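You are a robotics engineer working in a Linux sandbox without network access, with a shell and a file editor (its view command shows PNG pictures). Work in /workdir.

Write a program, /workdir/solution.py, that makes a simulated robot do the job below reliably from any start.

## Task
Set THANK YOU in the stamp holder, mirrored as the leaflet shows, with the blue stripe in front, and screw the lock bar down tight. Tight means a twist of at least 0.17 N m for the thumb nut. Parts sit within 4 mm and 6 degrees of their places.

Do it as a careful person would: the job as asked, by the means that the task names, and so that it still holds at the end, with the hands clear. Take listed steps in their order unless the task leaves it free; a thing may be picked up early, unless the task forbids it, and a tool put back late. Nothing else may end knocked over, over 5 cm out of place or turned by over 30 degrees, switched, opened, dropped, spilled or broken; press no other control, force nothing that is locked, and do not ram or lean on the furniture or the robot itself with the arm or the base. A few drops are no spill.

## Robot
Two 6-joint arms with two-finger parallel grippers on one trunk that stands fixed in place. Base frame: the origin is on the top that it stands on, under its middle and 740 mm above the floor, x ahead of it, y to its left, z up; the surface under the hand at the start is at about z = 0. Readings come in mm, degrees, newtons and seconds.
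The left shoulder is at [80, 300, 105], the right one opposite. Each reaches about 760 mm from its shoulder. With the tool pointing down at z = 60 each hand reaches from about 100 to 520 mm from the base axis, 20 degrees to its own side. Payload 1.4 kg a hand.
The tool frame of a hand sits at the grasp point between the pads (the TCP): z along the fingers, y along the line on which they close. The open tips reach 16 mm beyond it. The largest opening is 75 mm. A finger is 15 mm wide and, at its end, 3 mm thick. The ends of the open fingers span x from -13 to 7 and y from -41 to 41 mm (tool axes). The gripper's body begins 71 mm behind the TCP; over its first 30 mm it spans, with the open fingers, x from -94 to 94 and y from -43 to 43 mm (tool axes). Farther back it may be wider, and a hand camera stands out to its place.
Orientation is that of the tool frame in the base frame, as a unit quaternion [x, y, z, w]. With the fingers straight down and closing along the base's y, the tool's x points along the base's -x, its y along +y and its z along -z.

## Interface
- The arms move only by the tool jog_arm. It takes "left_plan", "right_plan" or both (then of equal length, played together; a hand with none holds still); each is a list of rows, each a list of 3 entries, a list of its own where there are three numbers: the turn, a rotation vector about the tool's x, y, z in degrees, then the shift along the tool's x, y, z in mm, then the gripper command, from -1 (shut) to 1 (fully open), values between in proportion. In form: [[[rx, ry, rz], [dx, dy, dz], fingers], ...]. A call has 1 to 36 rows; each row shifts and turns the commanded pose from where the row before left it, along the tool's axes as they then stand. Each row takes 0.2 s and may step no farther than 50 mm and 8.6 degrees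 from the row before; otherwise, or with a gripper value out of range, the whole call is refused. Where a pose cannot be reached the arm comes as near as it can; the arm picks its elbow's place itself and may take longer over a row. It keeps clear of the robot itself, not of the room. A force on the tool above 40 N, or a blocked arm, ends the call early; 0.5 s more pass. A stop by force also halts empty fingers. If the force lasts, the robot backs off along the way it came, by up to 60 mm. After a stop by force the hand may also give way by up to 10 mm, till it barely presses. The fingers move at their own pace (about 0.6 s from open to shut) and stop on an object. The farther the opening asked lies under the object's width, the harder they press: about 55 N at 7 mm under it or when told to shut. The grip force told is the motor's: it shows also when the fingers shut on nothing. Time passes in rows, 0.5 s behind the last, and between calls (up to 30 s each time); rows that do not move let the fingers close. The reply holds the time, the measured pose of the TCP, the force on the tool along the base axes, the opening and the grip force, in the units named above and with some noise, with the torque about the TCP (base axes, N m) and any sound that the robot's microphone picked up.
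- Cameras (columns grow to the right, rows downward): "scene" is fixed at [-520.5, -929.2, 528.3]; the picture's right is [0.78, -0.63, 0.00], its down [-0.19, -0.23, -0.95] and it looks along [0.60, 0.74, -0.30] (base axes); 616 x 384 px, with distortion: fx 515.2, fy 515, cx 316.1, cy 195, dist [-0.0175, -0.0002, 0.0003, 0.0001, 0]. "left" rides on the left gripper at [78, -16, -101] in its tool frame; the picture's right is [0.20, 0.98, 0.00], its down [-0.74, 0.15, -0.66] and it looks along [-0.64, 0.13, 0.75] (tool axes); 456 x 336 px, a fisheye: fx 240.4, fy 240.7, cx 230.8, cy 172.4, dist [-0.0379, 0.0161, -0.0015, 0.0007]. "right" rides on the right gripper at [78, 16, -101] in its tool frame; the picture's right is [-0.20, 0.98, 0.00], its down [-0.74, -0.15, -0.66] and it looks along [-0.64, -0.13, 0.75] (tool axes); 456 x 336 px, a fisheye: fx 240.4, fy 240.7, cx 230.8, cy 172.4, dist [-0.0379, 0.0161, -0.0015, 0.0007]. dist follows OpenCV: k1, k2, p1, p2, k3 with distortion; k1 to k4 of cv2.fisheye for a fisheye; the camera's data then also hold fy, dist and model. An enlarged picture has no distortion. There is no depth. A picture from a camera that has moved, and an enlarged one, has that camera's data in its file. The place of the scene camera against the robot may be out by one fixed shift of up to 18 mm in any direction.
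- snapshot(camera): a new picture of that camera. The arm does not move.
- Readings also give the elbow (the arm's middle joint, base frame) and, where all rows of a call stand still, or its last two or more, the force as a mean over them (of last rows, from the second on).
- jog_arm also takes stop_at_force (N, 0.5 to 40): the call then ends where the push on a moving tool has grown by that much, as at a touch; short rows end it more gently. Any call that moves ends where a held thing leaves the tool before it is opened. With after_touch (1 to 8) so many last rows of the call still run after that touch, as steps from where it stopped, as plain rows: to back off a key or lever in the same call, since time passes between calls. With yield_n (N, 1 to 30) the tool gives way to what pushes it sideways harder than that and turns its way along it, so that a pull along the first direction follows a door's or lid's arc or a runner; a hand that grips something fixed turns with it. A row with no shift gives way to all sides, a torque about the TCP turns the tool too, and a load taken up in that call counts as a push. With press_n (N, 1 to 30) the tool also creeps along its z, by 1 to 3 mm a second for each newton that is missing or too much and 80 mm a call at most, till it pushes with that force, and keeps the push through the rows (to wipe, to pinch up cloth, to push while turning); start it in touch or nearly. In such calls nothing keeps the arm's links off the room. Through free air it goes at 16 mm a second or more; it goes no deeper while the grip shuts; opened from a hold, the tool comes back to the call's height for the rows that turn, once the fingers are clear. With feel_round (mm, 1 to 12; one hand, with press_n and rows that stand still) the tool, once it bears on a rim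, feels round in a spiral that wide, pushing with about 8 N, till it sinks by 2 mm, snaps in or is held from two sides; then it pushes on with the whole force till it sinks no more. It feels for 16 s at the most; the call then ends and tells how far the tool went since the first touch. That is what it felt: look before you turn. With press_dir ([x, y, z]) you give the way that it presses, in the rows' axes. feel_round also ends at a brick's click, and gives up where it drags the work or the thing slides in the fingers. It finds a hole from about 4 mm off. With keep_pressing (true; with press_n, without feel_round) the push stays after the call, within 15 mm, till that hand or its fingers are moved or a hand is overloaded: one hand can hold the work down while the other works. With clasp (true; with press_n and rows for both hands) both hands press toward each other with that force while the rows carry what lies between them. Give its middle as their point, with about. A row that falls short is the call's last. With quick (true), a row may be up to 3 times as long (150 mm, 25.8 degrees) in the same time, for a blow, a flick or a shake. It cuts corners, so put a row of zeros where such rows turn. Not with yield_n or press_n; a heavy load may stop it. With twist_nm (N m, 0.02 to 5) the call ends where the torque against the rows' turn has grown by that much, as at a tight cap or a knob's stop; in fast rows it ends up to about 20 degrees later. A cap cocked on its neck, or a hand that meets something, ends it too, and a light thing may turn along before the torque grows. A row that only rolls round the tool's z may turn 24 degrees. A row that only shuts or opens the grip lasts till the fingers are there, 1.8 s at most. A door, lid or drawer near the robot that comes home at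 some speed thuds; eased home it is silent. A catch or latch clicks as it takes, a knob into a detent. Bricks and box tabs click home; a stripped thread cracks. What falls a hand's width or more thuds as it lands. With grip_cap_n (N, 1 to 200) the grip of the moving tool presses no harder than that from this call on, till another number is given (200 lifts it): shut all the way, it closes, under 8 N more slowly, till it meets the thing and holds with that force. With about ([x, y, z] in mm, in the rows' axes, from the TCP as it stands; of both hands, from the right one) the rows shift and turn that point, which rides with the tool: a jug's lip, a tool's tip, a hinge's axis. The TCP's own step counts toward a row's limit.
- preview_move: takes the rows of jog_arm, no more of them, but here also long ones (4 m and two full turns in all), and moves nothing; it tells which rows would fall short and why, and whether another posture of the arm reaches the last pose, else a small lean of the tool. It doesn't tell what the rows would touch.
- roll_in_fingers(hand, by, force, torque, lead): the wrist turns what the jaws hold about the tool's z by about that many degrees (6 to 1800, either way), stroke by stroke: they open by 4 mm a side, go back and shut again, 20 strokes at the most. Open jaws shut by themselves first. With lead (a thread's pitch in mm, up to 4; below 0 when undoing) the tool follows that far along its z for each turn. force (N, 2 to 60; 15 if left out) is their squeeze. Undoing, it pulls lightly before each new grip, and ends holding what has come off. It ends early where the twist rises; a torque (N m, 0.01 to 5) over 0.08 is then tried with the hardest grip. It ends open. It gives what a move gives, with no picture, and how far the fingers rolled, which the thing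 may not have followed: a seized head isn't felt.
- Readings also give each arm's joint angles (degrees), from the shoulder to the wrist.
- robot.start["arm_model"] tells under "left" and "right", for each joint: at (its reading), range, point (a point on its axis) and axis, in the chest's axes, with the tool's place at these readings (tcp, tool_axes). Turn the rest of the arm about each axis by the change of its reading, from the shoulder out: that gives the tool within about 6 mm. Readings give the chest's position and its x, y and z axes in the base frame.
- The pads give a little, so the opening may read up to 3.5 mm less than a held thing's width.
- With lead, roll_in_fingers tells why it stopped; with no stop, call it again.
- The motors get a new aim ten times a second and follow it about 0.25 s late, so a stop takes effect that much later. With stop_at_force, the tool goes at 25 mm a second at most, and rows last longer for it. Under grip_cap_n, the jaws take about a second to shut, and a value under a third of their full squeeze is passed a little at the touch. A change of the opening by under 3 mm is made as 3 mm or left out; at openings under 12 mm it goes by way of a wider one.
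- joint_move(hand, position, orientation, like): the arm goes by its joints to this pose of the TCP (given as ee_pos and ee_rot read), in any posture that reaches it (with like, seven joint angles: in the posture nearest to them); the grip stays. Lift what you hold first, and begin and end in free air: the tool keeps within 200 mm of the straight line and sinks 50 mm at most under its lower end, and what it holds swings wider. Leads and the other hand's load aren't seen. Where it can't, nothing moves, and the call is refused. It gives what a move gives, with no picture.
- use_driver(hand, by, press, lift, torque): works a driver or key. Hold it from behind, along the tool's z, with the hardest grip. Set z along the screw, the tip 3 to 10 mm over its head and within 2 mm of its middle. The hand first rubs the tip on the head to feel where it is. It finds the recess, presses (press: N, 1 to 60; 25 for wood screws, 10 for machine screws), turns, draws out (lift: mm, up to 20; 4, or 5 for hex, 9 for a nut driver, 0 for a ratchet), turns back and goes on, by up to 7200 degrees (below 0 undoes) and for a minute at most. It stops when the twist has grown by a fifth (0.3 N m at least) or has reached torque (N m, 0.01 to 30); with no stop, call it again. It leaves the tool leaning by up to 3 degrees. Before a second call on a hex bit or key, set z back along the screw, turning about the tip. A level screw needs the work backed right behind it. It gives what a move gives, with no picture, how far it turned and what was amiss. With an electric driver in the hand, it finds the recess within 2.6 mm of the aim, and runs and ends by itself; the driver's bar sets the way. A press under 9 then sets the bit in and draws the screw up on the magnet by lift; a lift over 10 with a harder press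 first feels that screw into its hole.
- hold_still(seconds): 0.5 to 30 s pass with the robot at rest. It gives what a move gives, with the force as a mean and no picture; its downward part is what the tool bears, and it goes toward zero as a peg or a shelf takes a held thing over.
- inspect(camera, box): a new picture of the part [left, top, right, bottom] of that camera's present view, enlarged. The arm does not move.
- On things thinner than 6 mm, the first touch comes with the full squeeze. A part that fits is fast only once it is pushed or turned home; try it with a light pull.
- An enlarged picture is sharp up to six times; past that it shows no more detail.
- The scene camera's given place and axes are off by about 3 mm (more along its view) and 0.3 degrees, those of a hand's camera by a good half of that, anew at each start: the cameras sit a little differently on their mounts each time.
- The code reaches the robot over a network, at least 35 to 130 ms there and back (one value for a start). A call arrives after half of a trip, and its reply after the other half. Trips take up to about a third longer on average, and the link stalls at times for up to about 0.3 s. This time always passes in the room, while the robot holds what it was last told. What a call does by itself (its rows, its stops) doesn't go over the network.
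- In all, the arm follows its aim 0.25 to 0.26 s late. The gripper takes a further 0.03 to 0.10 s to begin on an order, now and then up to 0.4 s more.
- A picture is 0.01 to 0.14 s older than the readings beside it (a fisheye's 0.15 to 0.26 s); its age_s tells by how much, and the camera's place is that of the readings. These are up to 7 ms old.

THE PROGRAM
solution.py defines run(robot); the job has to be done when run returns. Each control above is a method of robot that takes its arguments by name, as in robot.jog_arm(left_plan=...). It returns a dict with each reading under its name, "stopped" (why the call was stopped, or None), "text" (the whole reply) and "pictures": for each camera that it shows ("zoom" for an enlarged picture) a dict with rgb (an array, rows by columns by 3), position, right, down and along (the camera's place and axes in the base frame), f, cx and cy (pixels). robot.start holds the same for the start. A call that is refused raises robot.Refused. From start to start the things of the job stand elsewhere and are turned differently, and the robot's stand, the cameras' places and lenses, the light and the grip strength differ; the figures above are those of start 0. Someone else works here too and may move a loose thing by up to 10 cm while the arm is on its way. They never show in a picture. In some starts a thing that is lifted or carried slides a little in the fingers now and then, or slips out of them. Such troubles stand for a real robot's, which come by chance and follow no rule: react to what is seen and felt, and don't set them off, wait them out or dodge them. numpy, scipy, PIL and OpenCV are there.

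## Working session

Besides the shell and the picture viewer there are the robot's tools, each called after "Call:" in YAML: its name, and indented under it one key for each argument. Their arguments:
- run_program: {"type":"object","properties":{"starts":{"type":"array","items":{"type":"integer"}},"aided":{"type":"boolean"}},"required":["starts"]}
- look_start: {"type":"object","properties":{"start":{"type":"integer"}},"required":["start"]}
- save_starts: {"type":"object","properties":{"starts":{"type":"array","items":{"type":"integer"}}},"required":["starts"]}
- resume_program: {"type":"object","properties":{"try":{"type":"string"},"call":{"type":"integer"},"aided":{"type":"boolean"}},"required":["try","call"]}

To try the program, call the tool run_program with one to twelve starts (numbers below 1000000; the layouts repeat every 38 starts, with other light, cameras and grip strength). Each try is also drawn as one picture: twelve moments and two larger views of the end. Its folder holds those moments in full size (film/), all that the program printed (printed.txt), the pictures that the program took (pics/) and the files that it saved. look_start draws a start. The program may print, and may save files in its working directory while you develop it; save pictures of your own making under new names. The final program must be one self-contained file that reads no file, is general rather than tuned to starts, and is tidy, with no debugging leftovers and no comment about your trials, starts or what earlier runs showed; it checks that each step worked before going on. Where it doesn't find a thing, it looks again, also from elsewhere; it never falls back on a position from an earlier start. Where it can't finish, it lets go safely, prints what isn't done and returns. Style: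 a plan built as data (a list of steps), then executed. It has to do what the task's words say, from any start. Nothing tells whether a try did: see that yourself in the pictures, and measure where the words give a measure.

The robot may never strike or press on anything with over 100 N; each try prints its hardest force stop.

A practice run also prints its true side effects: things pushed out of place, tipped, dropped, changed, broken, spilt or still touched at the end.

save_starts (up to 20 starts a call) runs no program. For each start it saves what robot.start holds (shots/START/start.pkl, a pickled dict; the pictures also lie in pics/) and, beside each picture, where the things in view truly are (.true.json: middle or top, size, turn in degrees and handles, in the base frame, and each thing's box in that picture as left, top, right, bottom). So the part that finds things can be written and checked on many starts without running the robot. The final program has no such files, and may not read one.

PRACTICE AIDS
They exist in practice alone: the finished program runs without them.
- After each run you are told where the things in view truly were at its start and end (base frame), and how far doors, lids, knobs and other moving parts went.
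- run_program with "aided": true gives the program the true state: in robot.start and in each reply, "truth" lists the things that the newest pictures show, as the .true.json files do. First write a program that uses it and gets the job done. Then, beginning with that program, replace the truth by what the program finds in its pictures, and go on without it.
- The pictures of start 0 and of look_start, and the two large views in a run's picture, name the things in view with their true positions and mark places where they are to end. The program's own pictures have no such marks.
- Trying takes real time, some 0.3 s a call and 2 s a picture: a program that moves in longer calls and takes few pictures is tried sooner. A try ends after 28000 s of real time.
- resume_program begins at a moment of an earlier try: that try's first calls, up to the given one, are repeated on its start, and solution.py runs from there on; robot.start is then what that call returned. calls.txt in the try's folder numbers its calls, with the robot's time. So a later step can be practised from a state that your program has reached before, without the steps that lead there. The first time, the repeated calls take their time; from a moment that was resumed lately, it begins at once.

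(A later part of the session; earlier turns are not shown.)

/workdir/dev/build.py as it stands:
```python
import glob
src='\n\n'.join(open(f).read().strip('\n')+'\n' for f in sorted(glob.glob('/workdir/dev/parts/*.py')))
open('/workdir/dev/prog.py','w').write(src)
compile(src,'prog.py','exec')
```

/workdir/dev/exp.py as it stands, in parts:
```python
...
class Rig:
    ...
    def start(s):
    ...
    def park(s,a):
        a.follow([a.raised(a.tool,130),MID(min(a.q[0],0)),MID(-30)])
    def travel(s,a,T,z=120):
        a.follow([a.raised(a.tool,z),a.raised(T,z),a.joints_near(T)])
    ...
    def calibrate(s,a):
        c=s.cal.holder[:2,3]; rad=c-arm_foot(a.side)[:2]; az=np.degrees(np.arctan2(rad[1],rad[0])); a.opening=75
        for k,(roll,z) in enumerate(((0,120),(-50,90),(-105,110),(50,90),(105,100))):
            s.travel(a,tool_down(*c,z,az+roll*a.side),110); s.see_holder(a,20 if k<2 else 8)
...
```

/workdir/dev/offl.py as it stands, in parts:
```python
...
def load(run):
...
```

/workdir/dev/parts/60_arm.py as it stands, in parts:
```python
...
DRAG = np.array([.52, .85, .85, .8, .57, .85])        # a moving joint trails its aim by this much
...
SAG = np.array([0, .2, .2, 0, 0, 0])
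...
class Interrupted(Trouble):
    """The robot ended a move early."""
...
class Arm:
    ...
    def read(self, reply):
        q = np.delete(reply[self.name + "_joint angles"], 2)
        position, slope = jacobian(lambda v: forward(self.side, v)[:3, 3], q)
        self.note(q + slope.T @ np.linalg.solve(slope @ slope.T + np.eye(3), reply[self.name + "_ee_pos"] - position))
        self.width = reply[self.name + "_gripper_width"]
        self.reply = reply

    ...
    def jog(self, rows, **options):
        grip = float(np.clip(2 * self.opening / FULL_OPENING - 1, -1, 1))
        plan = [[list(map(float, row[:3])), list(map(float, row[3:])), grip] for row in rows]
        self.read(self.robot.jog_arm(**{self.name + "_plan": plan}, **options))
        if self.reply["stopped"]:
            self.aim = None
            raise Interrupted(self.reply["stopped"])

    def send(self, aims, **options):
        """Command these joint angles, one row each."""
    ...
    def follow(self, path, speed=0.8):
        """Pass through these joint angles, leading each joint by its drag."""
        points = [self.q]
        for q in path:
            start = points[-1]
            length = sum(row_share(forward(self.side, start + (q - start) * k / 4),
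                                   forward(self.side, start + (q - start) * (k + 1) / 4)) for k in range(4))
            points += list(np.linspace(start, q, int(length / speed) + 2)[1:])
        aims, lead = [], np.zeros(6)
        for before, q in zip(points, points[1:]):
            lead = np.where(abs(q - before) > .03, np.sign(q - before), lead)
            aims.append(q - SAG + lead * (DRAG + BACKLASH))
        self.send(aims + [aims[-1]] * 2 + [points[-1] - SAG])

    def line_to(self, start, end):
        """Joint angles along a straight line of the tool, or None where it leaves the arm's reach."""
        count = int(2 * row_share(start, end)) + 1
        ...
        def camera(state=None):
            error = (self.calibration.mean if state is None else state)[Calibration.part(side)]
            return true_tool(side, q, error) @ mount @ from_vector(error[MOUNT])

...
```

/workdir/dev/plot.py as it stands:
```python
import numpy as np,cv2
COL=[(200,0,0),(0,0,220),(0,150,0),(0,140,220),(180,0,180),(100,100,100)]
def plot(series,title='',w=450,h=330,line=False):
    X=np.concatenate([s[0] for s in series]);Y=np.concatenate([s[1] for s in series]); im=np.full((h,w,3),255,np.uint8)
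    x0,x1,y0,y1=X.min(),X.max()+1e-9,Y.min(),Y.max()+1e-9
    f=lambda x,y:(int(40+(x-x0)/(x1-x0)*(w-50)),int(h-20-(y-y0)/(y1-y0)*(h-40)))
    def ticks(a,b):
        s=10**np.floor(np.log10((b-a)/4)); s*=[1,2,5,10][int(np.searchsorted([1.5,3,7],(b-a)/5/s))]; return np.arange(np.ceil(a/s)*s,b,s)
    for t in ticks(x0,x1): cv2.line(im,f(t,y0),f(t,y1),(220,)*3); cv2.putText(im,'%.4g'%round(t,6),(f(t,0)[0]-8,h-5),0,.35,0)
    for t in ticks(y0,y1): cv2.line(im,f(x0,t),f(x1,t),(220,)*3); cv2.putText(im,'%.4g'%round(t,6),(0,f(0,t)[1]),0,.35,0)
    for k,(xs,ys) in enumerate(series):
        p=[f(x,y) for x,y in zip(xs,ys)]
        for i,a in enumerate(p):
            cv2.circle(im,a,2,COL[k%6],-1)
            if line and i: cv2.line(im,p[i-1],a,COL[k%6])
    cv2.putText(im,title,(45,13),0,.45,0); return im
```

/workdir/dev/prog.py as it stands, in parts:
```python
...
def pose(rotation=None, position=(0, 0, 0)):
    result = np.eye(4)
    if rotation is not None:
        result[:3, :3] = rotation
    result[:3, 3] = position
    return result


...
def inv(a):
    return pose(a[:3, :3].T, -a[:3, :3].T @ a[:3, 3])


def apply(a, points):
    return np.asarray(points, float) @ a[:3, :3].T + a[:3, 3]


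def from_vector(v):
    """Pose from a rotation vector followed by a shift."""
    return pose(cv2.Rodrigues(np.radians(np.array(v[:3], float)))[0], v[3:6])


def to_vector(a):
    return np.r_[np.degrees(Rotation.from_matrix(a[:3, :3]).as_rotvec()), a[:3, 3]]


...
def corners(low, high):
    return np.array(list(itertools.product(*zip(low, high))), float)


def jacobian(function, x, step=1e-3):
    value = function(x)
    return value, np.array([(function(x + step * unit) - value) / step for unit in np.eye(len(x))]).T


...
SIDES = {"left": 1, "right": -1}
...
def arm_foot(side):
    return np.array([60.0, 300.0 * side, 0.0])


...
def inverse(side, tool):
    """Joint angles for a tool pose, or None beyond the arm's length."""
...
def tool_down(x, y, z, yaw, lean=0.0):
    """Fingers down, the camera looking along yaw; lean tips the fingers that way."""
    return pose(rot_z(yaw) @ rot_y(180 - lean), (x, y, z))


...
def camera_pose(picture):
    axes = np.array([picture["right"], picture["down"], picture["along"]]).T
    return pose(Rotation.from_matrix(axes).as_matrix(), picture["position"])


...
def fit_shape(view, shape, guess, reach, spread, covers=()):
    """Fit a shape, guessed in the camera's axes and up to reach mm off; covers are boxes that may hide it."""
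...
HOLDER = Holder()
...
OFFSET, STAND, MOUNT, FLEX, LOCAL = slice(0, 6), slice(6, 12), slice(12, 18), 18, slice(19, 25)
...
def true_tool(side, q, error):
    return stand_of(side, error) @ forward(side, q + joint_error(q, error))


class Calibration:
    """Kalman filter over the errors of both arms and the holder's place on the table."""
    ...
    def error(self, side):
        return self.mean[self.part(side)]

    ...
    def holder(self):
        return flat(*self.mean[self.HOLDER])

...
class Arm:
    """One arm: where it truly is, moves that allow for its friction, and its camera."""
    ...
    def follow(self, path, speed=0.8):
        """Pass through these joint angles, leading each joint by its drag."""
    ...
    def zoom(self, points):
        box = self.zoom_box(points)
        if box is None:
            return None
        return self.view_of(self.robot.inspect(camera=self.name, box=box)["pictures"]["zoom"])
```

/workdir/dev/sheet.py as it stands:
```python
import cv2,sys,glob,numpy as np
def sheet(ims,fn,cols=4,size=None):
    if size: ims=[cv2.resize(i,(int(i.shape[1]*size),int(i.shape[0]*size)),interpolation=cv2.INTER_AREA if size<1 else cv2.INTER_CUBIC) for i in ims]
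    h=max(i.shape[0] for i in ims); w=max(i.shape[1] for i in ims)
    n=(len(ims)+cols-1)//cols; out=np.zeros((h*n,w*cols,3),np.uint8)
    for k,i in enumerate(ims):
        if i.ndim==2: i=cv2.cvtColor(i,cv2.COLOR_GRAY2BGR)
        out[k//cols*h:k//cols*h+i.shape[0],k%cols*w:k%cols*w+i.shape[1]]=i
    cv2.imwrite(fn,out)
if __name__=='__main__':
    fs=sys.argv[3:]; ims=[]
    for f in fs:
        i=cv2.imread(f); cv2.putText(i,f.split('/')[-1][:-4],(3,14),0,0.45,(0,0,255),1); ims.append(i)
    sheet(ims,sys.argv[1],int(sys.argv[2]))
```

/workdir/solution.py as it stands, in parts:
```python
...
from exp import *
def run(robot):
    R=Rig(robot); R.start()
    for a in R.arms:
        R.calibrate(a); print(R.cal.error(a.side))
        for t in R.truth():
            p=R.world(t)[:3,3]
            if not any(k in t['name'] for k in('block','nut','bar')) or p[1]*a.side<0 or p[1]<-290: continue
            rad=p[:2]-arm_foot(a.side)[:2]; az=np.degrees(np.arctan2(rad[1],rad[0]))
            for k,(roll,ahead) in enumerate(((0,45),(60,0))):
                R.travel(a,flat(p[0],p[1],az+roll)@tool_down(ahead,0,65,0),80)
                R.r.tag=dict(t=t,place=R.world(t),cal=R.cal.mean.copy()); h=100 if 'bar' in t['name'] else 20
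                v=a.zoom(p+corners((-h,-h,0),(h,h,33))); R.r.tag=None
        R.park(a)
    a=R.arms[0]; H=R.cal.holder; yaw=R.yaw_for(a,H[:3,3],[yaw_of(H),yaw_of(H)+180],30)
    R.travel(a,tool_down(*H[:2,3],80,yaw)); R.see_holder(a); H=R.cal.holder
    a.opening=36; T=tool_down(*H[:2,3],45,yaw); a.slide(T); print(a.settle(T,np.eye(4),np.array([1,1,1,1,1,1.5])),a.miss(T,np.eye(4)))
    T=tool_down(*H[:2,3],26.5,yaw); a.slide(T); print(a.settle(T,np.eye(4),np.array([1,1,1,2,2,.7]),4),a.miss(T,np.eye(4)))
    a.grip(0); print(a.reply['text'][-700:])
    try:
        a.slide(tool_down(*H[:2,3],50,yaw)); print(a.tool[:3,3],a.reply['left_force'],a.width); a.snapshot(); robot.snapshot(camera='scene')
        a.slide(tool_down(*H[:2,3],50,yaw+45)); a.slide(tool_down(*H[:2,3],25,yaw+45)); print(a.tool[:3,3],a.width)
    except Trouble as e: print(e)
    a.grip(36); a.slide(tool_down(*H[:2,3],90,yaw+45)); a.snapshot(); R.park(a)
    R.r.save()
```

View /workdir/runs/017_start21/film.png

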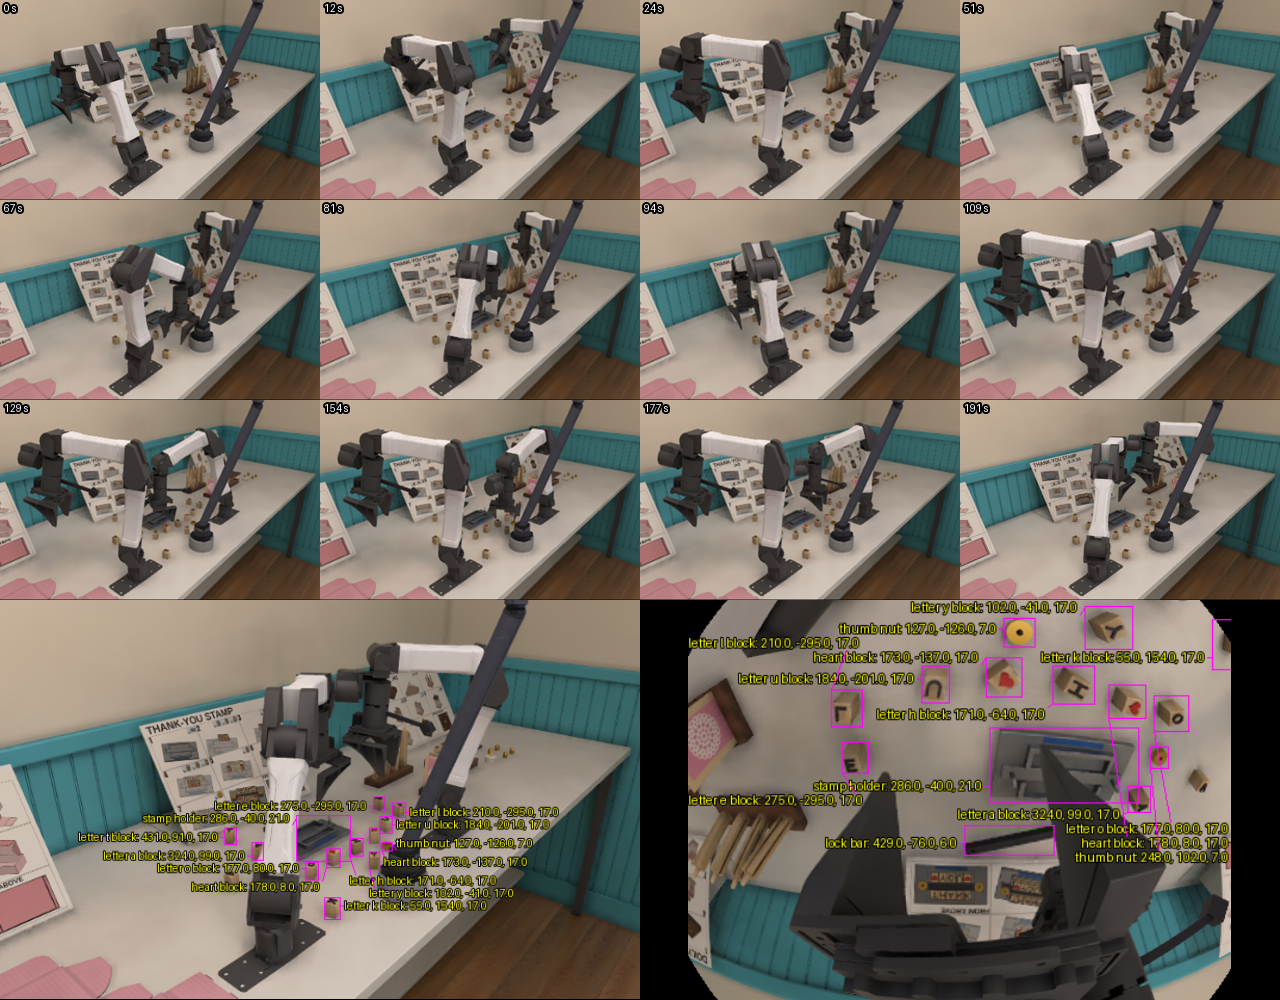

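```bash
cd /workdir && cat > dev/logw.py <<'E'
import pickle,time,re
class Log:
    def __init__(s,robot,keep=True):
        s.r=robot; s.start=robot.start; s.Refused=robot.Refused; s.log=[('start',{},robot.start,None)]; s.tag=None; s.n=0
    def __getattr__(s,n):
        def f(**k):
            r=getattr(s.r,n)(**k); s.n+=1; s.log.append((n,k,r,s.tag))
            if n not in('snapshot','inspect'):
                odd=[l for l in r['text'].split('\n') if l.strip() and not re.match(r'(clock|left_|right_|chest)',l) and not re.match(r'(done|ran|moved)\b[^;:]*$',l)]
                if odd: print('   #%d %s:'%(s.n,n),' | '.join(odd)[:400])
            return r
        return f
    def save(s): pickle.dump(s.log,open('log.pkl','wb'))
E
python - <<'E'
import pickle,re,collections
log=pickle.load(open('/workdir/runs/015_start0/log.pkl','rb'))
c=collections.Counter()
for n,k,r,t in log:
    if n in('jog_arm','joint_move'):
        for l in r['text'].split('\n'):
            if not re.match(r'(clock|left_|right_|chest)',l): c[re.sub(r'\d+','N',l)[:200]]+=1
print(c)
E
python - <<'E'
import sys; sys.path.insert(0,'/workdir/dev')
from prog import *
import json,glob,pickle
np.set_printoptions(precision=1,suppress=True)
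class R: start=pickle.load(open('/workdir/shots/21/start.pkl','rb'))
a=Arm(R,'right',Calibration())
for f in sorted(glob.glob('/workdir/runs/017_start21/pics/*zoom.json'))[-20:]:
    T=camera_pose(json.load(open(f)))@inv(a.mount); print(f[-13:],T[:3,3],inverse(-1,T))
E
```

```text
Counter({"left joints allow a turn about the tool's z of: [N.N, -N.N]": 8, "right joints allow a turn about the tool's z of: [N.N, -N.N]": 8})
061_zoom.json [273.  223.6  72.3] None
065_zoom.json [301.4 -40.6 126. ] [46.5 27.8 69.4 81.7 88.8 -0.2]
068_zoom.json [302.4 -40.9  96.5] [ 51.5  24.7  80.7  74.   89.1 -44.7]
070_zoom.json [295.6 -37.6 109.5] [ 54.4  15.3  90.4  73.9  88.4 -98.8]
073_zoom.json [295.7 -36.9  96. ] [42.3 24.1 82.  73.2 88.3 44.5]
075_zoom.json [294.7 -37.9 100. ] [40.6 15.4 92.9 71.3 89.  97.4]
078_zoom.json [185.  -17.6  72.2] [65.  17.3 96.5 64.9 88.   0.1]
080_zoom.json [165.5 -60.3  69.2] [ 72.6   3.5 113.3  61.8  88.1 -51.7]
083_zoom.json [392.5  22.1  62.6] [43.7 54.  39.2 80.8 88.8 -0.3]
085_zoom.json [357.4  -5.6  65.2] [ 49.1  39.6  64.6  75.5  88.5 -56.1]
087_zoom.json [194.3 -97.1  67.9] [ 55.4   4.  113.3  61.8  88.3  -0.1]
090_zoom.json [ 168.6 -134.3   66.3] [ 65.2  -9.9 126.7  62.2  88.5 -49.7]
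092_zoom.json [106.4   5.7  73. ] [80.4 17.3 96.2 65.  88.1 -0.6]
095_zoom.json [100.4 -26.3  87.3] [ 86.1   7.4 104.9  65.9  88.5 -36.4]
097_zoom.json [ 173.9 -192.3   82.6] [ 37.5 -17.4 128.7  67.   88.6  16. ]
099_zoom.json [ 120.9 -205.1   99.4] [ 54.5 -29.5 131.7  74.4  88.4   1.2]
102_zoom.json [ 421.2 -305.1   90.7] [-2.  22.6 84.3 65.7 90.  10.1]
104_zoom.json [ 383.2 -289.9   99. ] [  5.9  16.8  90.7  70.8  87.8 -42.1]
107_zoom.json [167.7 -96.9  98.9] [ 54.9  -2.7 113.2  67.6  87.8  30.3]
109_zoom.json [ 126.9 -113.2   97.6] [ 71.6  -8.6 118.4  67.9  88.4 -12.3]
```

```bash
cd /workdir && sed -i "s/(clock|left_|right_|chest)/(clock|left_|right_|chest|left joints allow|right joints allow)/" dev/logw.py && python - <<'E'
p='dev/parts/60_arm.py'; s=open(p).read()
s=s.replace('''        self.send(aims + [aims[-1]] * 2 + [points[-1] - SAG])
''','''        self.send(aims + [aims[-1]] * 2 + [points[-1] - SAG])
        if abs(self.q - points[-1]).max() > 3:
            self.aim = None
''')
open(p,'w').write(s)
s=open('solution.py').read()
s=s.replace("def run(robot):\n    R=Rig(robot); R.start()","def run(robot):\n    R=Rig(robot)\n    try: go(R,robot)\n    finally: R.r.save()\ndef go(R,robot):\n    R.start()").replace("p[1]<-290","t['centre'][1]<-290")
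open('solution.py','w').write(s)
E
python dev/build.py
```

```text
(no output)
```

Call:
run_program:
  starts: [21]
  aided: true

```text
start 21: the program crashed; ended at 221 s after 116 calls; force stops 0; side effects: none; picture: runs/018_start21/film.png
truly, at the start (base frame, mm): stamp holder middle [286.0, -40.0, 21.0], turned -90.0 degrees; letter t block middle [431.0, 91.0, 17.0], turned -140.0 degrees; letter h block middle [171.0, -64.0, 17.0], turned -17.0 degrees; letter a block middle [324.0, 99.0, 17.0], turned 23.0 degrees; letter n block middle [360.0, -9.0, 17.0], turned 179.0 degrees; letter k block middle [55.0, 154.0, 17.0], turned -73.0 degrees; heart block middle [173.0, -137.0, 17.0], turned 44.0 degrees; letter y block middle [102.0, -41.0, 17.0], turned -139.0 degrees; letter o block middle [177.0, 80.0, 17.0], turned 22.0 degrees; letter u block middle [184.0, -201.0, 17.0], turned -99.0 degrees; heart block middle [178.0, 8.0, 17.0], turned 0.0 degrees; lock bar middle [429.0, -76.0, 6.0], turned -70.0 degrees; thumb nut middle [248.0, 102.0, 7.0], turned 164.0 degrees; thumb nut middle [127.0, -126.0, 7.0], turned -83.0 degrees; lantern post middle [385.0, -433.0, 80.0], turned 90.0 degrees; letter e block middle [275.0, -295.0, 17.0], turned -87.0 degrees
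truly, at the end (base frame, mm): stamp holder middle [295.0, -46.0, 21.0], turned -46.0 degrees; letter t block middle [458.0, 154.0, 17.0], turned -137.0 degrees; letter h block middle [171.0, -64.0, 17.0], turned -17.0 degrees; letter a block middle [324.0, 99.0, 17.0], turned 23.0 degrees; letter n block middle [360.0, -9.0, 17.0], turned 179.0 degrees; letter k block middle [55.0, 154.0, 17.0], turned -73.0 degrees; heart block middle [173.0, -137.0, 17.0], turned 44.0 degrees; letter y block middle [102.0, -41.0, 17.0], turned -139.0 degrees; letter o block middle [177.0, 80.0, 17.0], turned 22.0 degrees; letter u block middle [184.0, -201.0, 17.0], turned -99.0 degrees; heart block middle [178.0, 8.0, 17.0], turned 0.0 degrees; lock bar middle [429.0, -76.0, 6.0], turned -70.0 degrees; thumb nut middle [248.0, 102.0, 7.0], turned 164.0 degrees; thumb nut middle [127.0, -126.0, 7.0], turned -83.0 degrees; doily panel middle [235.0, -461.0, 59.0], turned 0.0 degrees; doily panel middle [235.0, -499.0, 59.0], turned 0.0 degrees
truly, parts that move: pink mailer right lid wing turns from 90 (shut) to 0 (open) degrees: 0 at the start, 0 to 0 on the way, 0 at the end; pink mailer right back ear turns from 90 (shut) to 0 (open) degrees: 0 at the start, 0 to 0 on the way, 0 at the end
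.33 -3.02  0.51  0.97 -0.02 -1.25 -0.    1.42 -0.   -2.99 -0.17 -0.01 -0.02 -0.27  1.73 -0.29  1.35 -0.23  0.04  0.05  0.1   0.15  0.13]
   #31 jog_arm: left hand out of reach, approached as far as the arm can: row 12 (row 12: the arm would meet the robot's body; short by 10.0 mm and 1.0 degrees)
 see right 0.52 0.99 0.9 [ -0.77   0.02   0.8    0.49 -14.3   -4.6 ] True
 see right 0.46 0.87 2.0 [ 0.49 -0.02  0.24 -0.53 -0.4  -1.02] True
 see right 0.43 0.99 1.9 [ 0.42 -0.37  0.33 -1.24  1.34  0.17] True
 see right 0.63 0.96 4.3 [ 0.6   0.49  0.52 -4.65 -2.17  0.38] True
 see right 0.55 0.94 4.7 [-0.57  0.67  0.55 -4.2  -3.27  1.4 ] True
[-0.1   1.26 -0.36  0.85  0.86  1.49  0.16 -1.03 -0.    7.95 -0.56 -2.6  -0.38 -0.   -0.02  0.57  1.69  0.97  1.12 -0.32  0.04  0.04  0.03  0.24  0.08]
   #74 jog_arm: right hand out of reach, approached as far as the arm can: row 9 (row 9: the arm would meet the robot's body; short by 4.0 mm and 6.0 degrees)
 see left 0.57 0.92 3.1 [ 0.07  0.36  0.52 -2.64  1.82  0.15] True
False [-0.54 -0.27 -0.19  2.39  1.98 -0.12]
False [ 0.02  0.27 -0.48  6.18  0.17  1.73]
force: [0.67, -3.08, 0.83]
left_ft_torque: [0.02, -0.07, -0.23]
left_gripper_width: 18.2
left_grasp_force: 53.8
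left_joint angles: [56.7, 42.7, 0.0, 67.6, 72.9, 88.6, -33.9]
left_elbow: [169.1, 134.1, 299.0]
right_ee_pos: [266.7, -417.6, 206.0]
right_ee_rot: [0.261, 0.961, -0.025, 0.093]
right_force: [0.1, 0.2, -0.3]
right_mean force: [0.01, -0.59, 0.06]
right_ft_torque: [0.06, 0.01, 0.0]
right_gripper_width: 74.9
right_grasp_force: 0.1
right_joint angles: [-29.7, -5.1, 0.0, 89.9, 84.2, 90.2, 0.8]
right_elbow: [57.1, -298.1, 367.9]
left joints allow a turn about the tool's z of: [80.0, -160.0]
chest position: [-0.1, -0.0, 104.8]
chest axes: [[1.0, 0.0, 0.0], [0.0, 1.0, 0.0], [0.0, 0.0, 1.0]]
[294.87 -34.62  26.76] [-3.0, 2.8, -13.3] 17.8
[295.21 -41.7   24.93] 17.8
Traceback (most recent call last):
  File "solution.py", line 5, in run
    try: go(R,robot)
         ~~^^^^^^^^^
  File "solution.py", line 29, in go
    a.grip(36); a.slide(tool_down(*H[:2,3],90,yaw+45)); a.snapshot(); R.park(a)
                ~~~~~~~^^^^^^^^^^^^^^^^^^^^^^^^^^^^^^^
  File "/workdir/dev/prog.py", line 658, in slide
    raise Trouble("out of reach")
prog.Trouble: out of reach
```

```bash
cd /workdir
python - <<'E'
p='/workdir/dev/parts/60_arm.py'; s=open(p).read()
s=s.replace('''        if abs(self.q - points[-1]).max() > 3:
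            self.aim = None
''','')
s=s.replace('''        if self.reply["stopped"]:
            self.aim = None
            raise Interrupted(self.reply["stopped"])
''','''        if self.reply["stopped"] or "out of reach" in self.reply["text"]:
            self.aim = None
            raise Interrupted(self.reply["stopped"] or "out of reach")
''')
open(p,'w').write(s)
E
cat > solution.py <<'E'
import sys; sys.path.insert(0,'/workdir/dev')
from exp import *
def run(robot):
    R=Rig(robot)
    try: go(R,robot)
    finally: R.r.save()
def go(R,robot):
    R.start(); out=[]
    for a,roll in zip(R.arms,(-40,70)):
        R.calibrate(a); c=R.cal.holder[:2,3]; rad=c-arm_foot(a.side)[:2]; az=np.degrees(np.arctan2(rad[1],rad[0]))
        R.travel(a,tool_down(*c,85,az+roll)); 
        def look(j,u):
            z=a.zoom(apply(R.cal.holder,corners((-100,-60,0),(100,55,20)))); si=fit_shape(z,HOLDER,inv(z.camera())@R.cal.holder,8,[2,2,2,6,6,6])
            out.append(dict(h=a.name,j=j,u=u,q=a.q.copy(),aim=inverse(a.side,a.aim),pose=si.pose,cov=si.cov,score=si.score,mount=a.mount,err=R.cal.error(a.side).copy(),F=a.reply[a.name+'_force'],M=a.reply[a.name+'_ft_torque']))
        for j in range(6):
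            e=np.eye(6)[j]; base=a.q-SAG
            for u in(0,.4,.8,1.3,.8,.4,0,-.4,-.8,-1.3,-.8,-.4,0,4,'r',0,'r',-4,'r',0,'r'):
                a.send([(a.q-SAG) if u=='r' else base+e*u*DRAG]*3); look(j,u)
        R.park(a)
    import pickle; pickle.dump(out,open('flex.pkl','wb'))
E
python dev/build.py
```

```text
(no output)
```

Call:
run_program:
  starts: [9]
  aided: true

```text
start 9: the program ran to its end; ended at 419 s after 540 calls; force stops 0; side effects: none; picture: runs/019_start9/film.png
truly, at the start (base frame, mm): stamp holder middle [261.0, 19.0, 21.0], turned -97.0 degrees; letter t block middle [416.0, -83.0, 17.0], turned -168.0 degrees; letter h block middle [111.0, 135.0, 17.0], turned -26.0 degrees; letter a block middle [225.0, -119.0, 17.0], turned 112.0 degrees; letter n block middle [408.0, 246.0, 17.0], turned -119.0 degrees; letter k block middle [338.0, 182.0, 17.0], turned 64.0 degrees; heart block middle [292.0, 154.0, 17.0], turned -97.0 degrees; letter y block middle [404.0, -142.0, 17.0], turned -178.0 degrees; letter o block middle [43.0, -104.0, 17.0], turned 117.0 degrees; letter u block middle [254.0, 196.0, 17.0], turned 127.0 degrees; heart block middle [109.0, 51.0, 17.0], turned -7.0 degrees; lock bar middle [391.0, 30.0, 6.0], turned 57.0 degrees; thumb nut middle [356.0, -221.0, 7.0], turned 26.0 degrees; thumb nut middle [123.0, -119.0, 7.0], turned -177.0 degrees; lantern post middle [385.0, -333.0, 80.0], turned 90.0 degrees; letter v block middle [275.0, 315.0, 17.0], turned -89.0 degrees
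truly, at the end (base frame, mm): stamp holder middle [261.0, 19.0, 21.0], turned -97.0 degrees; letter t block middle [416.0, -83.0, 17.0], turned -168.0 degrees; letter h block middle [111.0, 135.0, 17.0], turned -26.0 degrees; letter a block middle [225.0, -119.0, 17.0], turned 112.0 degrees; letter n block middle [408.0, 246.0, 17.0], turned -119.0 degrees; letter k block middle [338.0, 182.0, 17.0], turned 64.0 degrees; heart block middle [292.0, 154.0, 17.0], turned -97.0 degrees; letter y block middle [404.0, -142.0, 17.0], turned -178.0 degrees; letter o block middle [43.0, -104.0, 17.0], turned 117.0 degrees; letter u block middle [254.0, 196.0, 17.0], turned 127.0 degrees; heart block middle [109.0, 51.0, 17.0], turned -7.0 degrees; lock bar middle [391.0, 30.0, 6.0], turned 57.0 degrees; thumb nut middle [356.0, -221.0, 7.0], turned 26.0 degrees; thumb nut middle [123.0, -119.0, 7.0], turned -177.0 degrees; doily panel middle [235.0, -437.0, 59.0], turned 0.0 degrees; doily panel middle [235.0, -399.0, 59.0], turned 0.0 degrees
holder left 0.5862669942943035 1.0 0.9574962748335768
holder right 0.5593699360389821 0.9665924276169265 2.114925832787502
 see left 0.53 0.97 3.3 [ 2.17 -0.84  1.48 10.33 -8.42 -2.57] True
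 see left 0.50 0.92 1.7 [-0.09  0.14 -0.19  0.81 -1.75  0.54] True
 see left 0.50 1.00 1.5 [ 0.27  0.42 -0.03 -0.39 -0.26  0.55] True
 see left 0.55 0.94 2.1 [ 0.15 -0.49 -0.17  1.82 -1.05 -0.16] True
 see left 0.49 0.95 3.2 [ 0.02 -0.39 -0.54 -0.42 -1.19  0.34] True
 see right 0.61 0.97 4.0 [ 0.44 -0.1  -1.32  4.96  4.34 -4.07] True
 see right 0.51 0.93 1.6 [-0.08 -0.25  0.09 -0.41 -2.   -0.07] True
 see right 0.54 0.96 2.2 [ 0.7  -0.25  0.35 -0.73  0.91  0.64] True
 see right 0.64 0.90 4.1 [ 0.51  0.98  0.5  -2.98 -1.83 -0.24] True
 see right 0.66 0.97 3.7 [ 0.18  0.78  0.54 -0.92 -1.92  0.44] True
```

```bash
cd /workdir/dev && cat > t2.py <<'E'
from offl import *
from plot import plot
D=pickle.load(open('/workdir/runs/019_start9/flex.pkl','rb')); ims=[]
for h in SIDES:
    G=[d for d in D if d['h']==h]; side=SIDES[h]; d0=G[0]
    cam=lambda d,e: true_tool(side,d['q']+e,d['err'])@d['mount']@from_vector(d['err'][MOUNT])
    for j in range(6):
        S=[d for d in G if d['j']==j]; H=cam(S[0],np.zeros(6))@S[0]['pose']; ys=[]
        for d in S:
            r,J=jacobian(lambda e:to_vector(inv(cam(d,np.eye(6)[j]*e[0])@d['pose'])@H),np.zeros(1)); W=np.linalg.inv(d['cov'])
            ys.append(-(J.T@W@r/(J.T@W@J)).item())
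        x=np.array([d['aim'][j]-d['q'][j] for d in S]); dq=np.array([d['q'][j]-S[0]['q'][j] for d in S])
        ims.append(plot([(x[:13],np.array(ys[:13])),(x[12:],np.array(ys[12:]))],'%s J%d err vs cmd-q'%(h,j+1),w=300,h=260,line=True))
        if j in(0,4): print(h,j,'\n x',x,'\n y',np.array(ys),'\n dq',dq)
sheet(ims,'/tmp/a.png',6)
E
python t2.py
```

```text
left 0 
 x [-0.22 -0.08  0.1   0.31  0.07 -0.09 -0.07 -0.23 -0.42 -0.63 -0.41 -0.27 -0.21 -0.08  0.01 -0.88 -0.29 -0.64 -0.26 -0.08 -0.02] 
 y [-0.   -0.07 -0.08 -0.11 -0.08 -0.02  0.17  0.22  0.24  0.29  0.27  0.19  0.04 -0.09 -0.07  0.26 -0.04  0.25 -0.01 -0.09 -0.08] 
 dq [ 0.    0.07  0.1   0.14  0.14  0.09 -0.15 -0.2  -0.23 -0.25 -0.24 -0.16 -0.01  1.95  1.95  0.66  0.97 -1.68 -1.42 -0.13 -0.13]
left 4 
 x [ 0.02  0.2   0.41  0.62  0.35  0.17 -0.01 -0.2  -0.42 -0.64 -0.42 -0.19  0.01  0.66  0.06 -0.53 -0.07 -0.51 -0.06  0.85  0.01] 
 y [-0.   -0.04 -0.07 -0.06  0.02 -0.04  0.02  0.05  0.05  0.11  0.1  -0.02  0.03 -0.22  0.01  0.11 -0.07  0.16 -0.04 -0.16  0.02] 
 dq [ 0.    0.04  0.05  0.11  0.11  0.07  0.03 -0.06 -0.06 -0.06 -0.06 -0.07  0.    1.6   1.57  0.55  0.57 -1.77 -1.75 -0.83 -0.88]
right 0 
 x [ 0.15  0.26  0.38  0.5   0.27  0.11  0.05 -0.06 -0.28 -0.42 -0.17  0.03  0.06  0.24  0.06 -0.3  -0.01 -0.31 -0.12  0.29  0.04] 
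 y [-0.   -0.09 -0.16 -0.3  -0.27 -0.22 -0.09  0.01  0.03  0.06  0.03  0.   -0.19 -0.29 -0.22  0.   -0.01 -0.01 -0.11 -0.31 -0.23] 
 dq [ 0.    0.09  0.17  0.29  0.28  0.24  0.1   0.02 -0.01 -0.12 -0.11 -0.09  0.09  1.98  1.93  0.45  0.46 -1.61 -1.52 -0.15 -0.2 ]
right 4 
 x [-0.02  0.29  0.41  0.67  0.41  0.28 -0.03 -0.15 -0.37 -0.63 -0.36 -0.14  0.01  0.83  0.11 -0.53 -0.13 -0.46 -0.12  0.73  0.08] 
 y [-0.   -0.    0.03 -0.11 -0.01 -0.18 -0.05 -0.18 -0.    0.18  0.14 -0.01 -0.02 -0.1   0.01  0.05 -0.03  0.1   0.   -0.16 -0.06] 
 dq [ 0.    0.    0.06  0.07  0.07  0.01  0.01 -0.09 -0.1  -0.11 -0.11 -0.11 -0.03  1.43  1.35  0.51  0.61 -1.8  -1.68 -0.75 -0.81]
```

View /tmp/a.png

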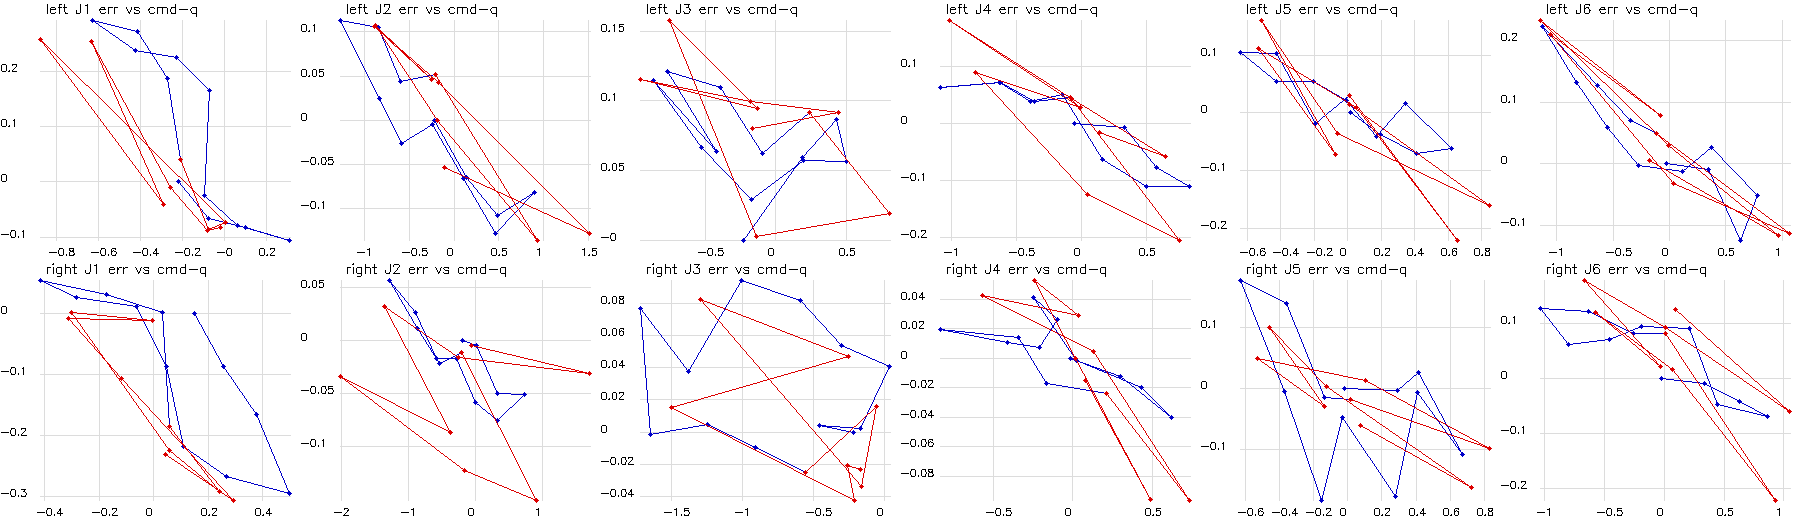

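```bash
cd /workdir/dev && cat > t2.py <<'E'
from offl import *
log=pickle.load(open('/workdir/runs/018_start21/log.pkl','rb'))
aim=None; q=None
for i,(n,k,r,tag) in enumerate(log):
    if n=='joint_move' and k['hand']=='left': aim=pose(Rotation.from_quat(k['orientation']).as_matrix(),k['position'])
    if n=='jog_arm' and 'left_plan' in k:
        A=[]
        for row in k['left_plan']: aim=aim@from_vector(row[0]+row[1]); A.append(inverse(1,aim))
        q1=np.delete(r['left_joint angles'],2)
        if i>92: print(i,len(A),'push',A[-2]-q+SAG if len(A)<5 else A[-1]-q+SAG,'dq',q1-q)
    if 'left_joint angles' in r: q=np.delete(r['left_joint angles'],2)
P=np.load('/workdir/runs/013_start4/pulse.npy'); from plot import plot
ims=[]
for n in(1,2):
  for j in range(6):
    ims.append(plot([(P[(P[:,0]==s)&(P[:,1]==n),2+j],P[(P[:,0]==s)&(P[:,1]==n),8+j]) for s in(1,-1)],'J%d n=%d'%(j+1,n),w=300,h=260))
sheet(ims,'/tmp/a.png',6)
E
python t2.py
```

```text
93 5 push [-0.13  0.49  8.25 -8.56 -0.41 -0.21] dq [-1.  -0.2  9.6 -8.4  0.   0. ]
94 3 push [ 4.02 -0.04 -0.03 -3.84 -2.36 -1.44] dq [ 0.7 -0.1 -0.2 -0.6  0.1  0. ]
95 3 push [ 2.67  0.01 -0.04 -2.71 -3.14 -1.7 ] dq [ 0.2 -0.1  1.1 -0.8 -0.1  0. ]
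96 3 push [ 2.3  -0.05 -3.45  0.04 -3.17 -2.04] dq [0.1 0.  0.  0.1 0.1 0. ]
97 3 push [ 2.29 -0.05 -3.62 -0.01 -3.62 -2.23] dq [-0.1  0.  -1.1  0.  -0.2 -0.3]
98 3 push [ 2.75 -0.04  1.81 -0.11 -3.22  0.  ] dq [ 0.   0.   1.  -0.1 -0.1  0. ]
99 3 push [ 2.78 -0.04 -3.08  0.01 -3.23 -0.05] dq [ 0.   0.  -0.9  0.2  0.   0. ]
100 3 push [ 2.7   0.07 -0.04  0.04 -3.32 -1.66] dq [-0.1  0.   0.   0.3  0.1 -0.1]
101 3 push [ 2.84 -0.02  0.06 -2.22 -3.59 -0.01] dq [-0.2  0.   0.1 -0.3 -0.1  0. ]
102 3 push [ 3.49  0.01 -0.08 -1.84 -3.3   0.02] dq [ 0.4  0.   0.1  0.1 -0.1  0. ]
103 3 push [ 2.53 -0.11  0.15 -2.5  -2.97 -0.01] dq [ 0.   0.   0.  -0.3  0.   0. ]
104 4 push [ 0.9   2.1   3.06 -3.71 -0.85  1.1 ] dq [-0.2  0.4  2.9 -2.7  0.1  0.5]
105 3 push [ 3.07 -0.04  2.87 -4.38 -3.28 -2.42] dq [ 0.1 -0.1  1.3 -0.6  0.1 -0.6]
106 3 push [ 2.92 -0.03 -2.33 -3.49 -3.59  1.94] dq [-0.4  0.  -0.5 -0.5  0.   0.2]
107 3 push [ 3.89  0.02 -0.1  -2.14 -3.34  1.54] dq [ 0.  -0.1  0.5 -0.5 -0.3  0.2]
108 3 push [ 3.93 -0.03 -2.    2.05 -2.68 -0.02] dq [ 0.2  0.   0.2  0.6 -0.1  0. ]
109 2 push [ 0.23  0.03 -0.48 -0.46 -0.02 -0.01] dq [-0.1  0.   0.   0.   0.1 -0.2]
110 5 push [ 0.51  0.69 -7.01  5.98 -0.11  0.05] dq [ 0.   2.1 -3.7  3.6  0.   0.1]
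113 14 push [-3.82  0.87 -7.35  4.31 -0.01 40.85] dq [-3.8  2.7 -5.   1.5  0.3 40.1]
114 4 push [ 0.81 -2.52  3.84 -3.58 -0.93  1.71] dq [ 0.1 -1.6  2.9 -2.8  0.   0.1]
115 2 push [-0.04  0.    0.02  0.12 -0.32  0.63] dq [0.  0.  0.  0.1 0.  0. ]
```

View /tmp/a.png

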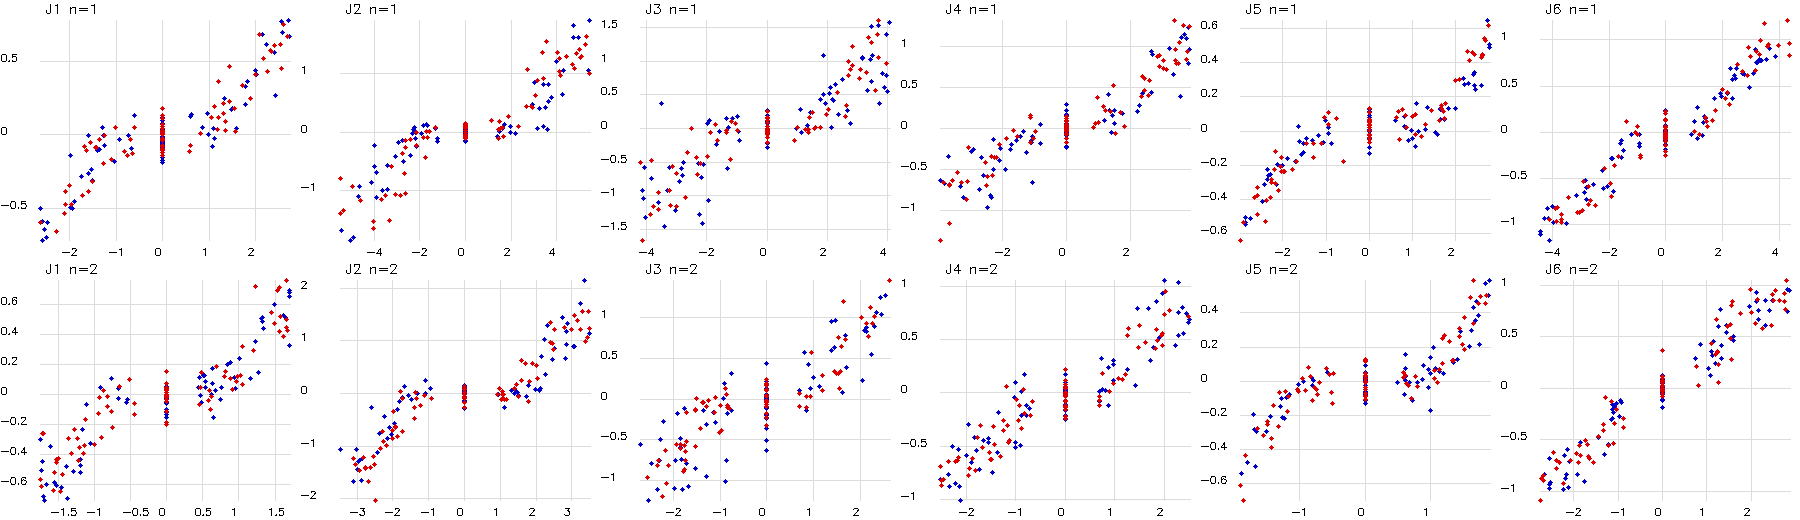

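```bash
cd /workdir && ls runs/018_start21/film runs/018_start21/pics | tail -22 | tr '\n' ' '; python - <<'E'
import pickle
log=pickle.load(open('/workdir/runs/018_start21/log.pkl','rb'))
for i in range(90,110):
    r=log[i][2]
    if 'left_force' in r: print(i,r['clock'],r['left_ee_pos'],r['left_force'],r['left_ft_torque'],r['left_gripper_width'],r['left_joint angles'])
E
python dev/sheet.py /tmp/a.png 3 $(ls runs/018_start21/pics/*.png | tail -3)
```

```text
092_zoom.json 092_zoom.png 095_zoom.json 095_zoom.png 098_zoom.json 098_zoom.png 101_zoom.json 101_zoom.png 103_zoom.json 103_zoom.png 107_zoom.json 107_zoom.png 109_zoom.json 109_zoom.png 111_zoom.json 111_zoom.png 115_zoom.json 115_zoom.png 136_left.json 136_left.png 137_scene.json 137_scene.png 90 185.1 [262.7, 425.4, 217.2] [0.1, 0.0, -0.1] [0.0, -0.02, -0.04] 74.9 [-31.2, -5.6, 0.0, 87.6, 85.3, 90.6, -0.6]
91 190.7 [295.6, -25.4, 92.3] [-0.5, 1.0, -0.1] [0.01, 0.02, -0.05] 74.9 [57.1, 42.9, 0.0, 53.5, 86.4, 89.0, -33.6]
93 192.5 [300.0, -18.8, 52.6] [-2.0, 2.0, -1.6] [-0.03, 0.0, 0.0] 36.0 [56.1, 42.7, 0.0, 63.1, 78.0, 89.0, -33.6]
94 193.7 [298.6, -24.3, 53.2] [0.4, -1.0, -0.3] [-0.08, 0.01, 0.0] 36.0 [56.8, 42.6, 0.0, 62.9, 77.4, 89.1, -33.6]
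95 194.9 [296.1, -24.4, 49.5] [1.2, -2.3, 0.6] [0.0, 0.05, 0.0] 36.0 [57.0, 42.5, 0.0, 64.0, 76.6, 89.0, -33.6]
96 196.1 [295.8, -24.2, 49.5] [0.5, -0.8, 0.4] [-0.04, -0.01, 0.02] 36.0 [57.1, 42.5, 0.0, 64.0, 76.7, 89.1, -33.6]
97 197.3 [298.8, -28.2, 53.0] [0.4, -2.1, 1.0] [-0.03, 0.04, -0.04] 36.0 [57.0, 42.5, 0.0, 62.9, 76.7, 88.9, -33.9]
98 198.5 [296.5, -24.8, 49.6] [0.3, -2.5, -0.1] [0.0, 0.04, -0.02] 36.0 [57.0, 42.5, 0.0, 63.9, 76.6, 88.8, -33.9]
99 199.7 [297.9, -27.5, 52.5] [0.2, -1.9, 0.1] [-0.01, 0.04, -0.02] 36.0 [57.0, 42.5, 0.0, 63.0, 76.8, 88.8, -33.9]
100 201.0 [297.8, -26.3, 52.9] [-0.1, -0.3, -0.1] [-0.08, 0.01, -0.05] 36.0 [56.9, 42.5, 0.0, 63.0, 77.1, 88.9, -34.0]
101 202.3 [299.3, -25.6, 52.7] [2.8, -2.0, 0.5] [-0.03, 0.05, -0.02] 36.0 [56.7, 42.5, 0.0, 63.1, 76.8, 88.8, -34.0]
102 203.6 [296.5, -27.2, 52.2] [-0.9, 0.1, 0.0] [-0.05, 0.03, -0.02] 36.0 [57.1, 42.5, 0.0, 63.2, 76.9, 88.7, -34.0]
103 204.8 [296.8, -28.3, 51.9] [0.0, -1.4, 0.0] [-0.04, 0.01, 0.01] 36.0 [57.1, 42.5, 0.0, 63.2, 76.6, 88.7, -34.0]
104 206.2 [296.8, -25.6, 37.0] [0.1, -1.4, 0.8] [-0.04, 0.0, -0.04] 36.0 [56.9, 42.9, 0.0, 66.1, 73.9, 88.8, -33.5]
105 207.4 [295.2, -22.3, 32.2] [-1.7, 2.0, -1.5] [-0.05, 0.02, -0.04] 36.0 [57.0, 42.8, 0.0, 67.4, 73.3, 88.9, -34.1]
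106 208.7 [299.7, -25.3, 33.8] [0.6, -2.5, 0.3] [-0.05, 0.03, -0.02] 36.0 [56.6, 42.8, 0.0, 66.9, 72.8, 88.9, -33.9]
107 210.0 [298.9, -25.4, 31.9] [-0.3, -2.7, 1.8] [-0.03, 0.06, -0.03] 36.0 [56.6, 42.7, 0.0, 67.4, 72.3, 88.6, -33.7]
108 211.2 [295.7, -23.4, 32.1] [2.1, -3.6, 1.3] [-0.02, 0.06, -0.01] 36.0 [56.8, 42.7, 0.0, 67.6, 72.9, 88.5, -33.7]
109 212.4 [296.3, -22.8, 31.9] [0.2, -2.2, 0.5] [0.02, -0.07, -0.23] 18.2 [56.7, 42.7, 0.0, 67.6, 72.9, 88.6, -33.9]
```

View /tmp/a.png

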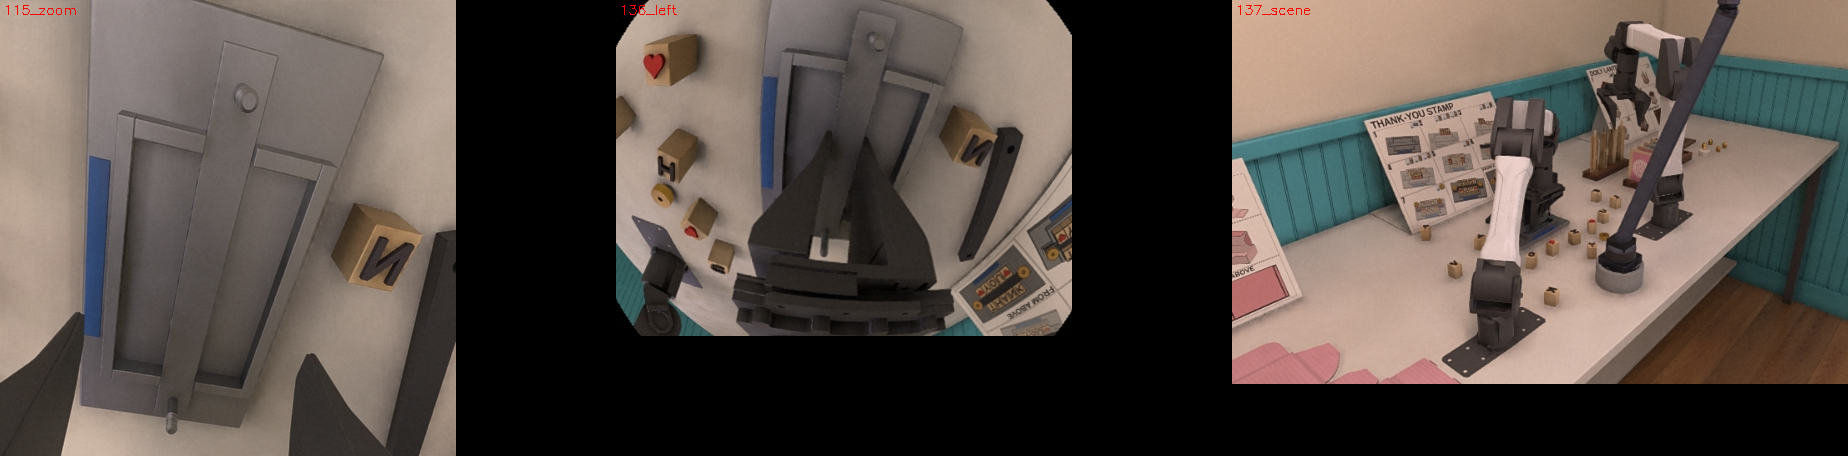

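```bash
cd /workdir
cat > solution.py <<'E'
import sys; sys.path.insert(0,'/workdir/dev')
from exp import *
def run(robot):
    R=Rig(robot); out=[]; rng=np.random.default_rng(0)
    for a in R.arms:
        a.opening=36; a.follow([np.r_[a.q[0],a.q[1]-15,a.q[2]+2,84,90,0],MID(a.q[0]),MID(-30)])
    for a,q0 in zip(R.arms,([57,42.5,56,83,89,-34],[45,15,88,77,90,30])):
        q0=np.array(q0,float); a.follow([MID(q0[0]),q0])
        for lead in(0,1):
          for js in((0,),(4,),(1,),(2,),(3,5),(0,4)):
            for u in(1.5,-1.5,2.5,-2.5,3.5,-3.5):
                e=np.zeros(6); e[list(js)]=u
                if js==(0,4): e[4]*=-1
                q=a.q.copy(); rest=q-SAG
                if not lead: a.send([rest])
                a.send([rest]*lead+[rest+e,rest]); out.append(np.r_[a.side,lead,e,a.q-q])
        R.park(a)
    np.save('pulse.npy',out)
E
python dev/build.py
```

```text
(no output)
```

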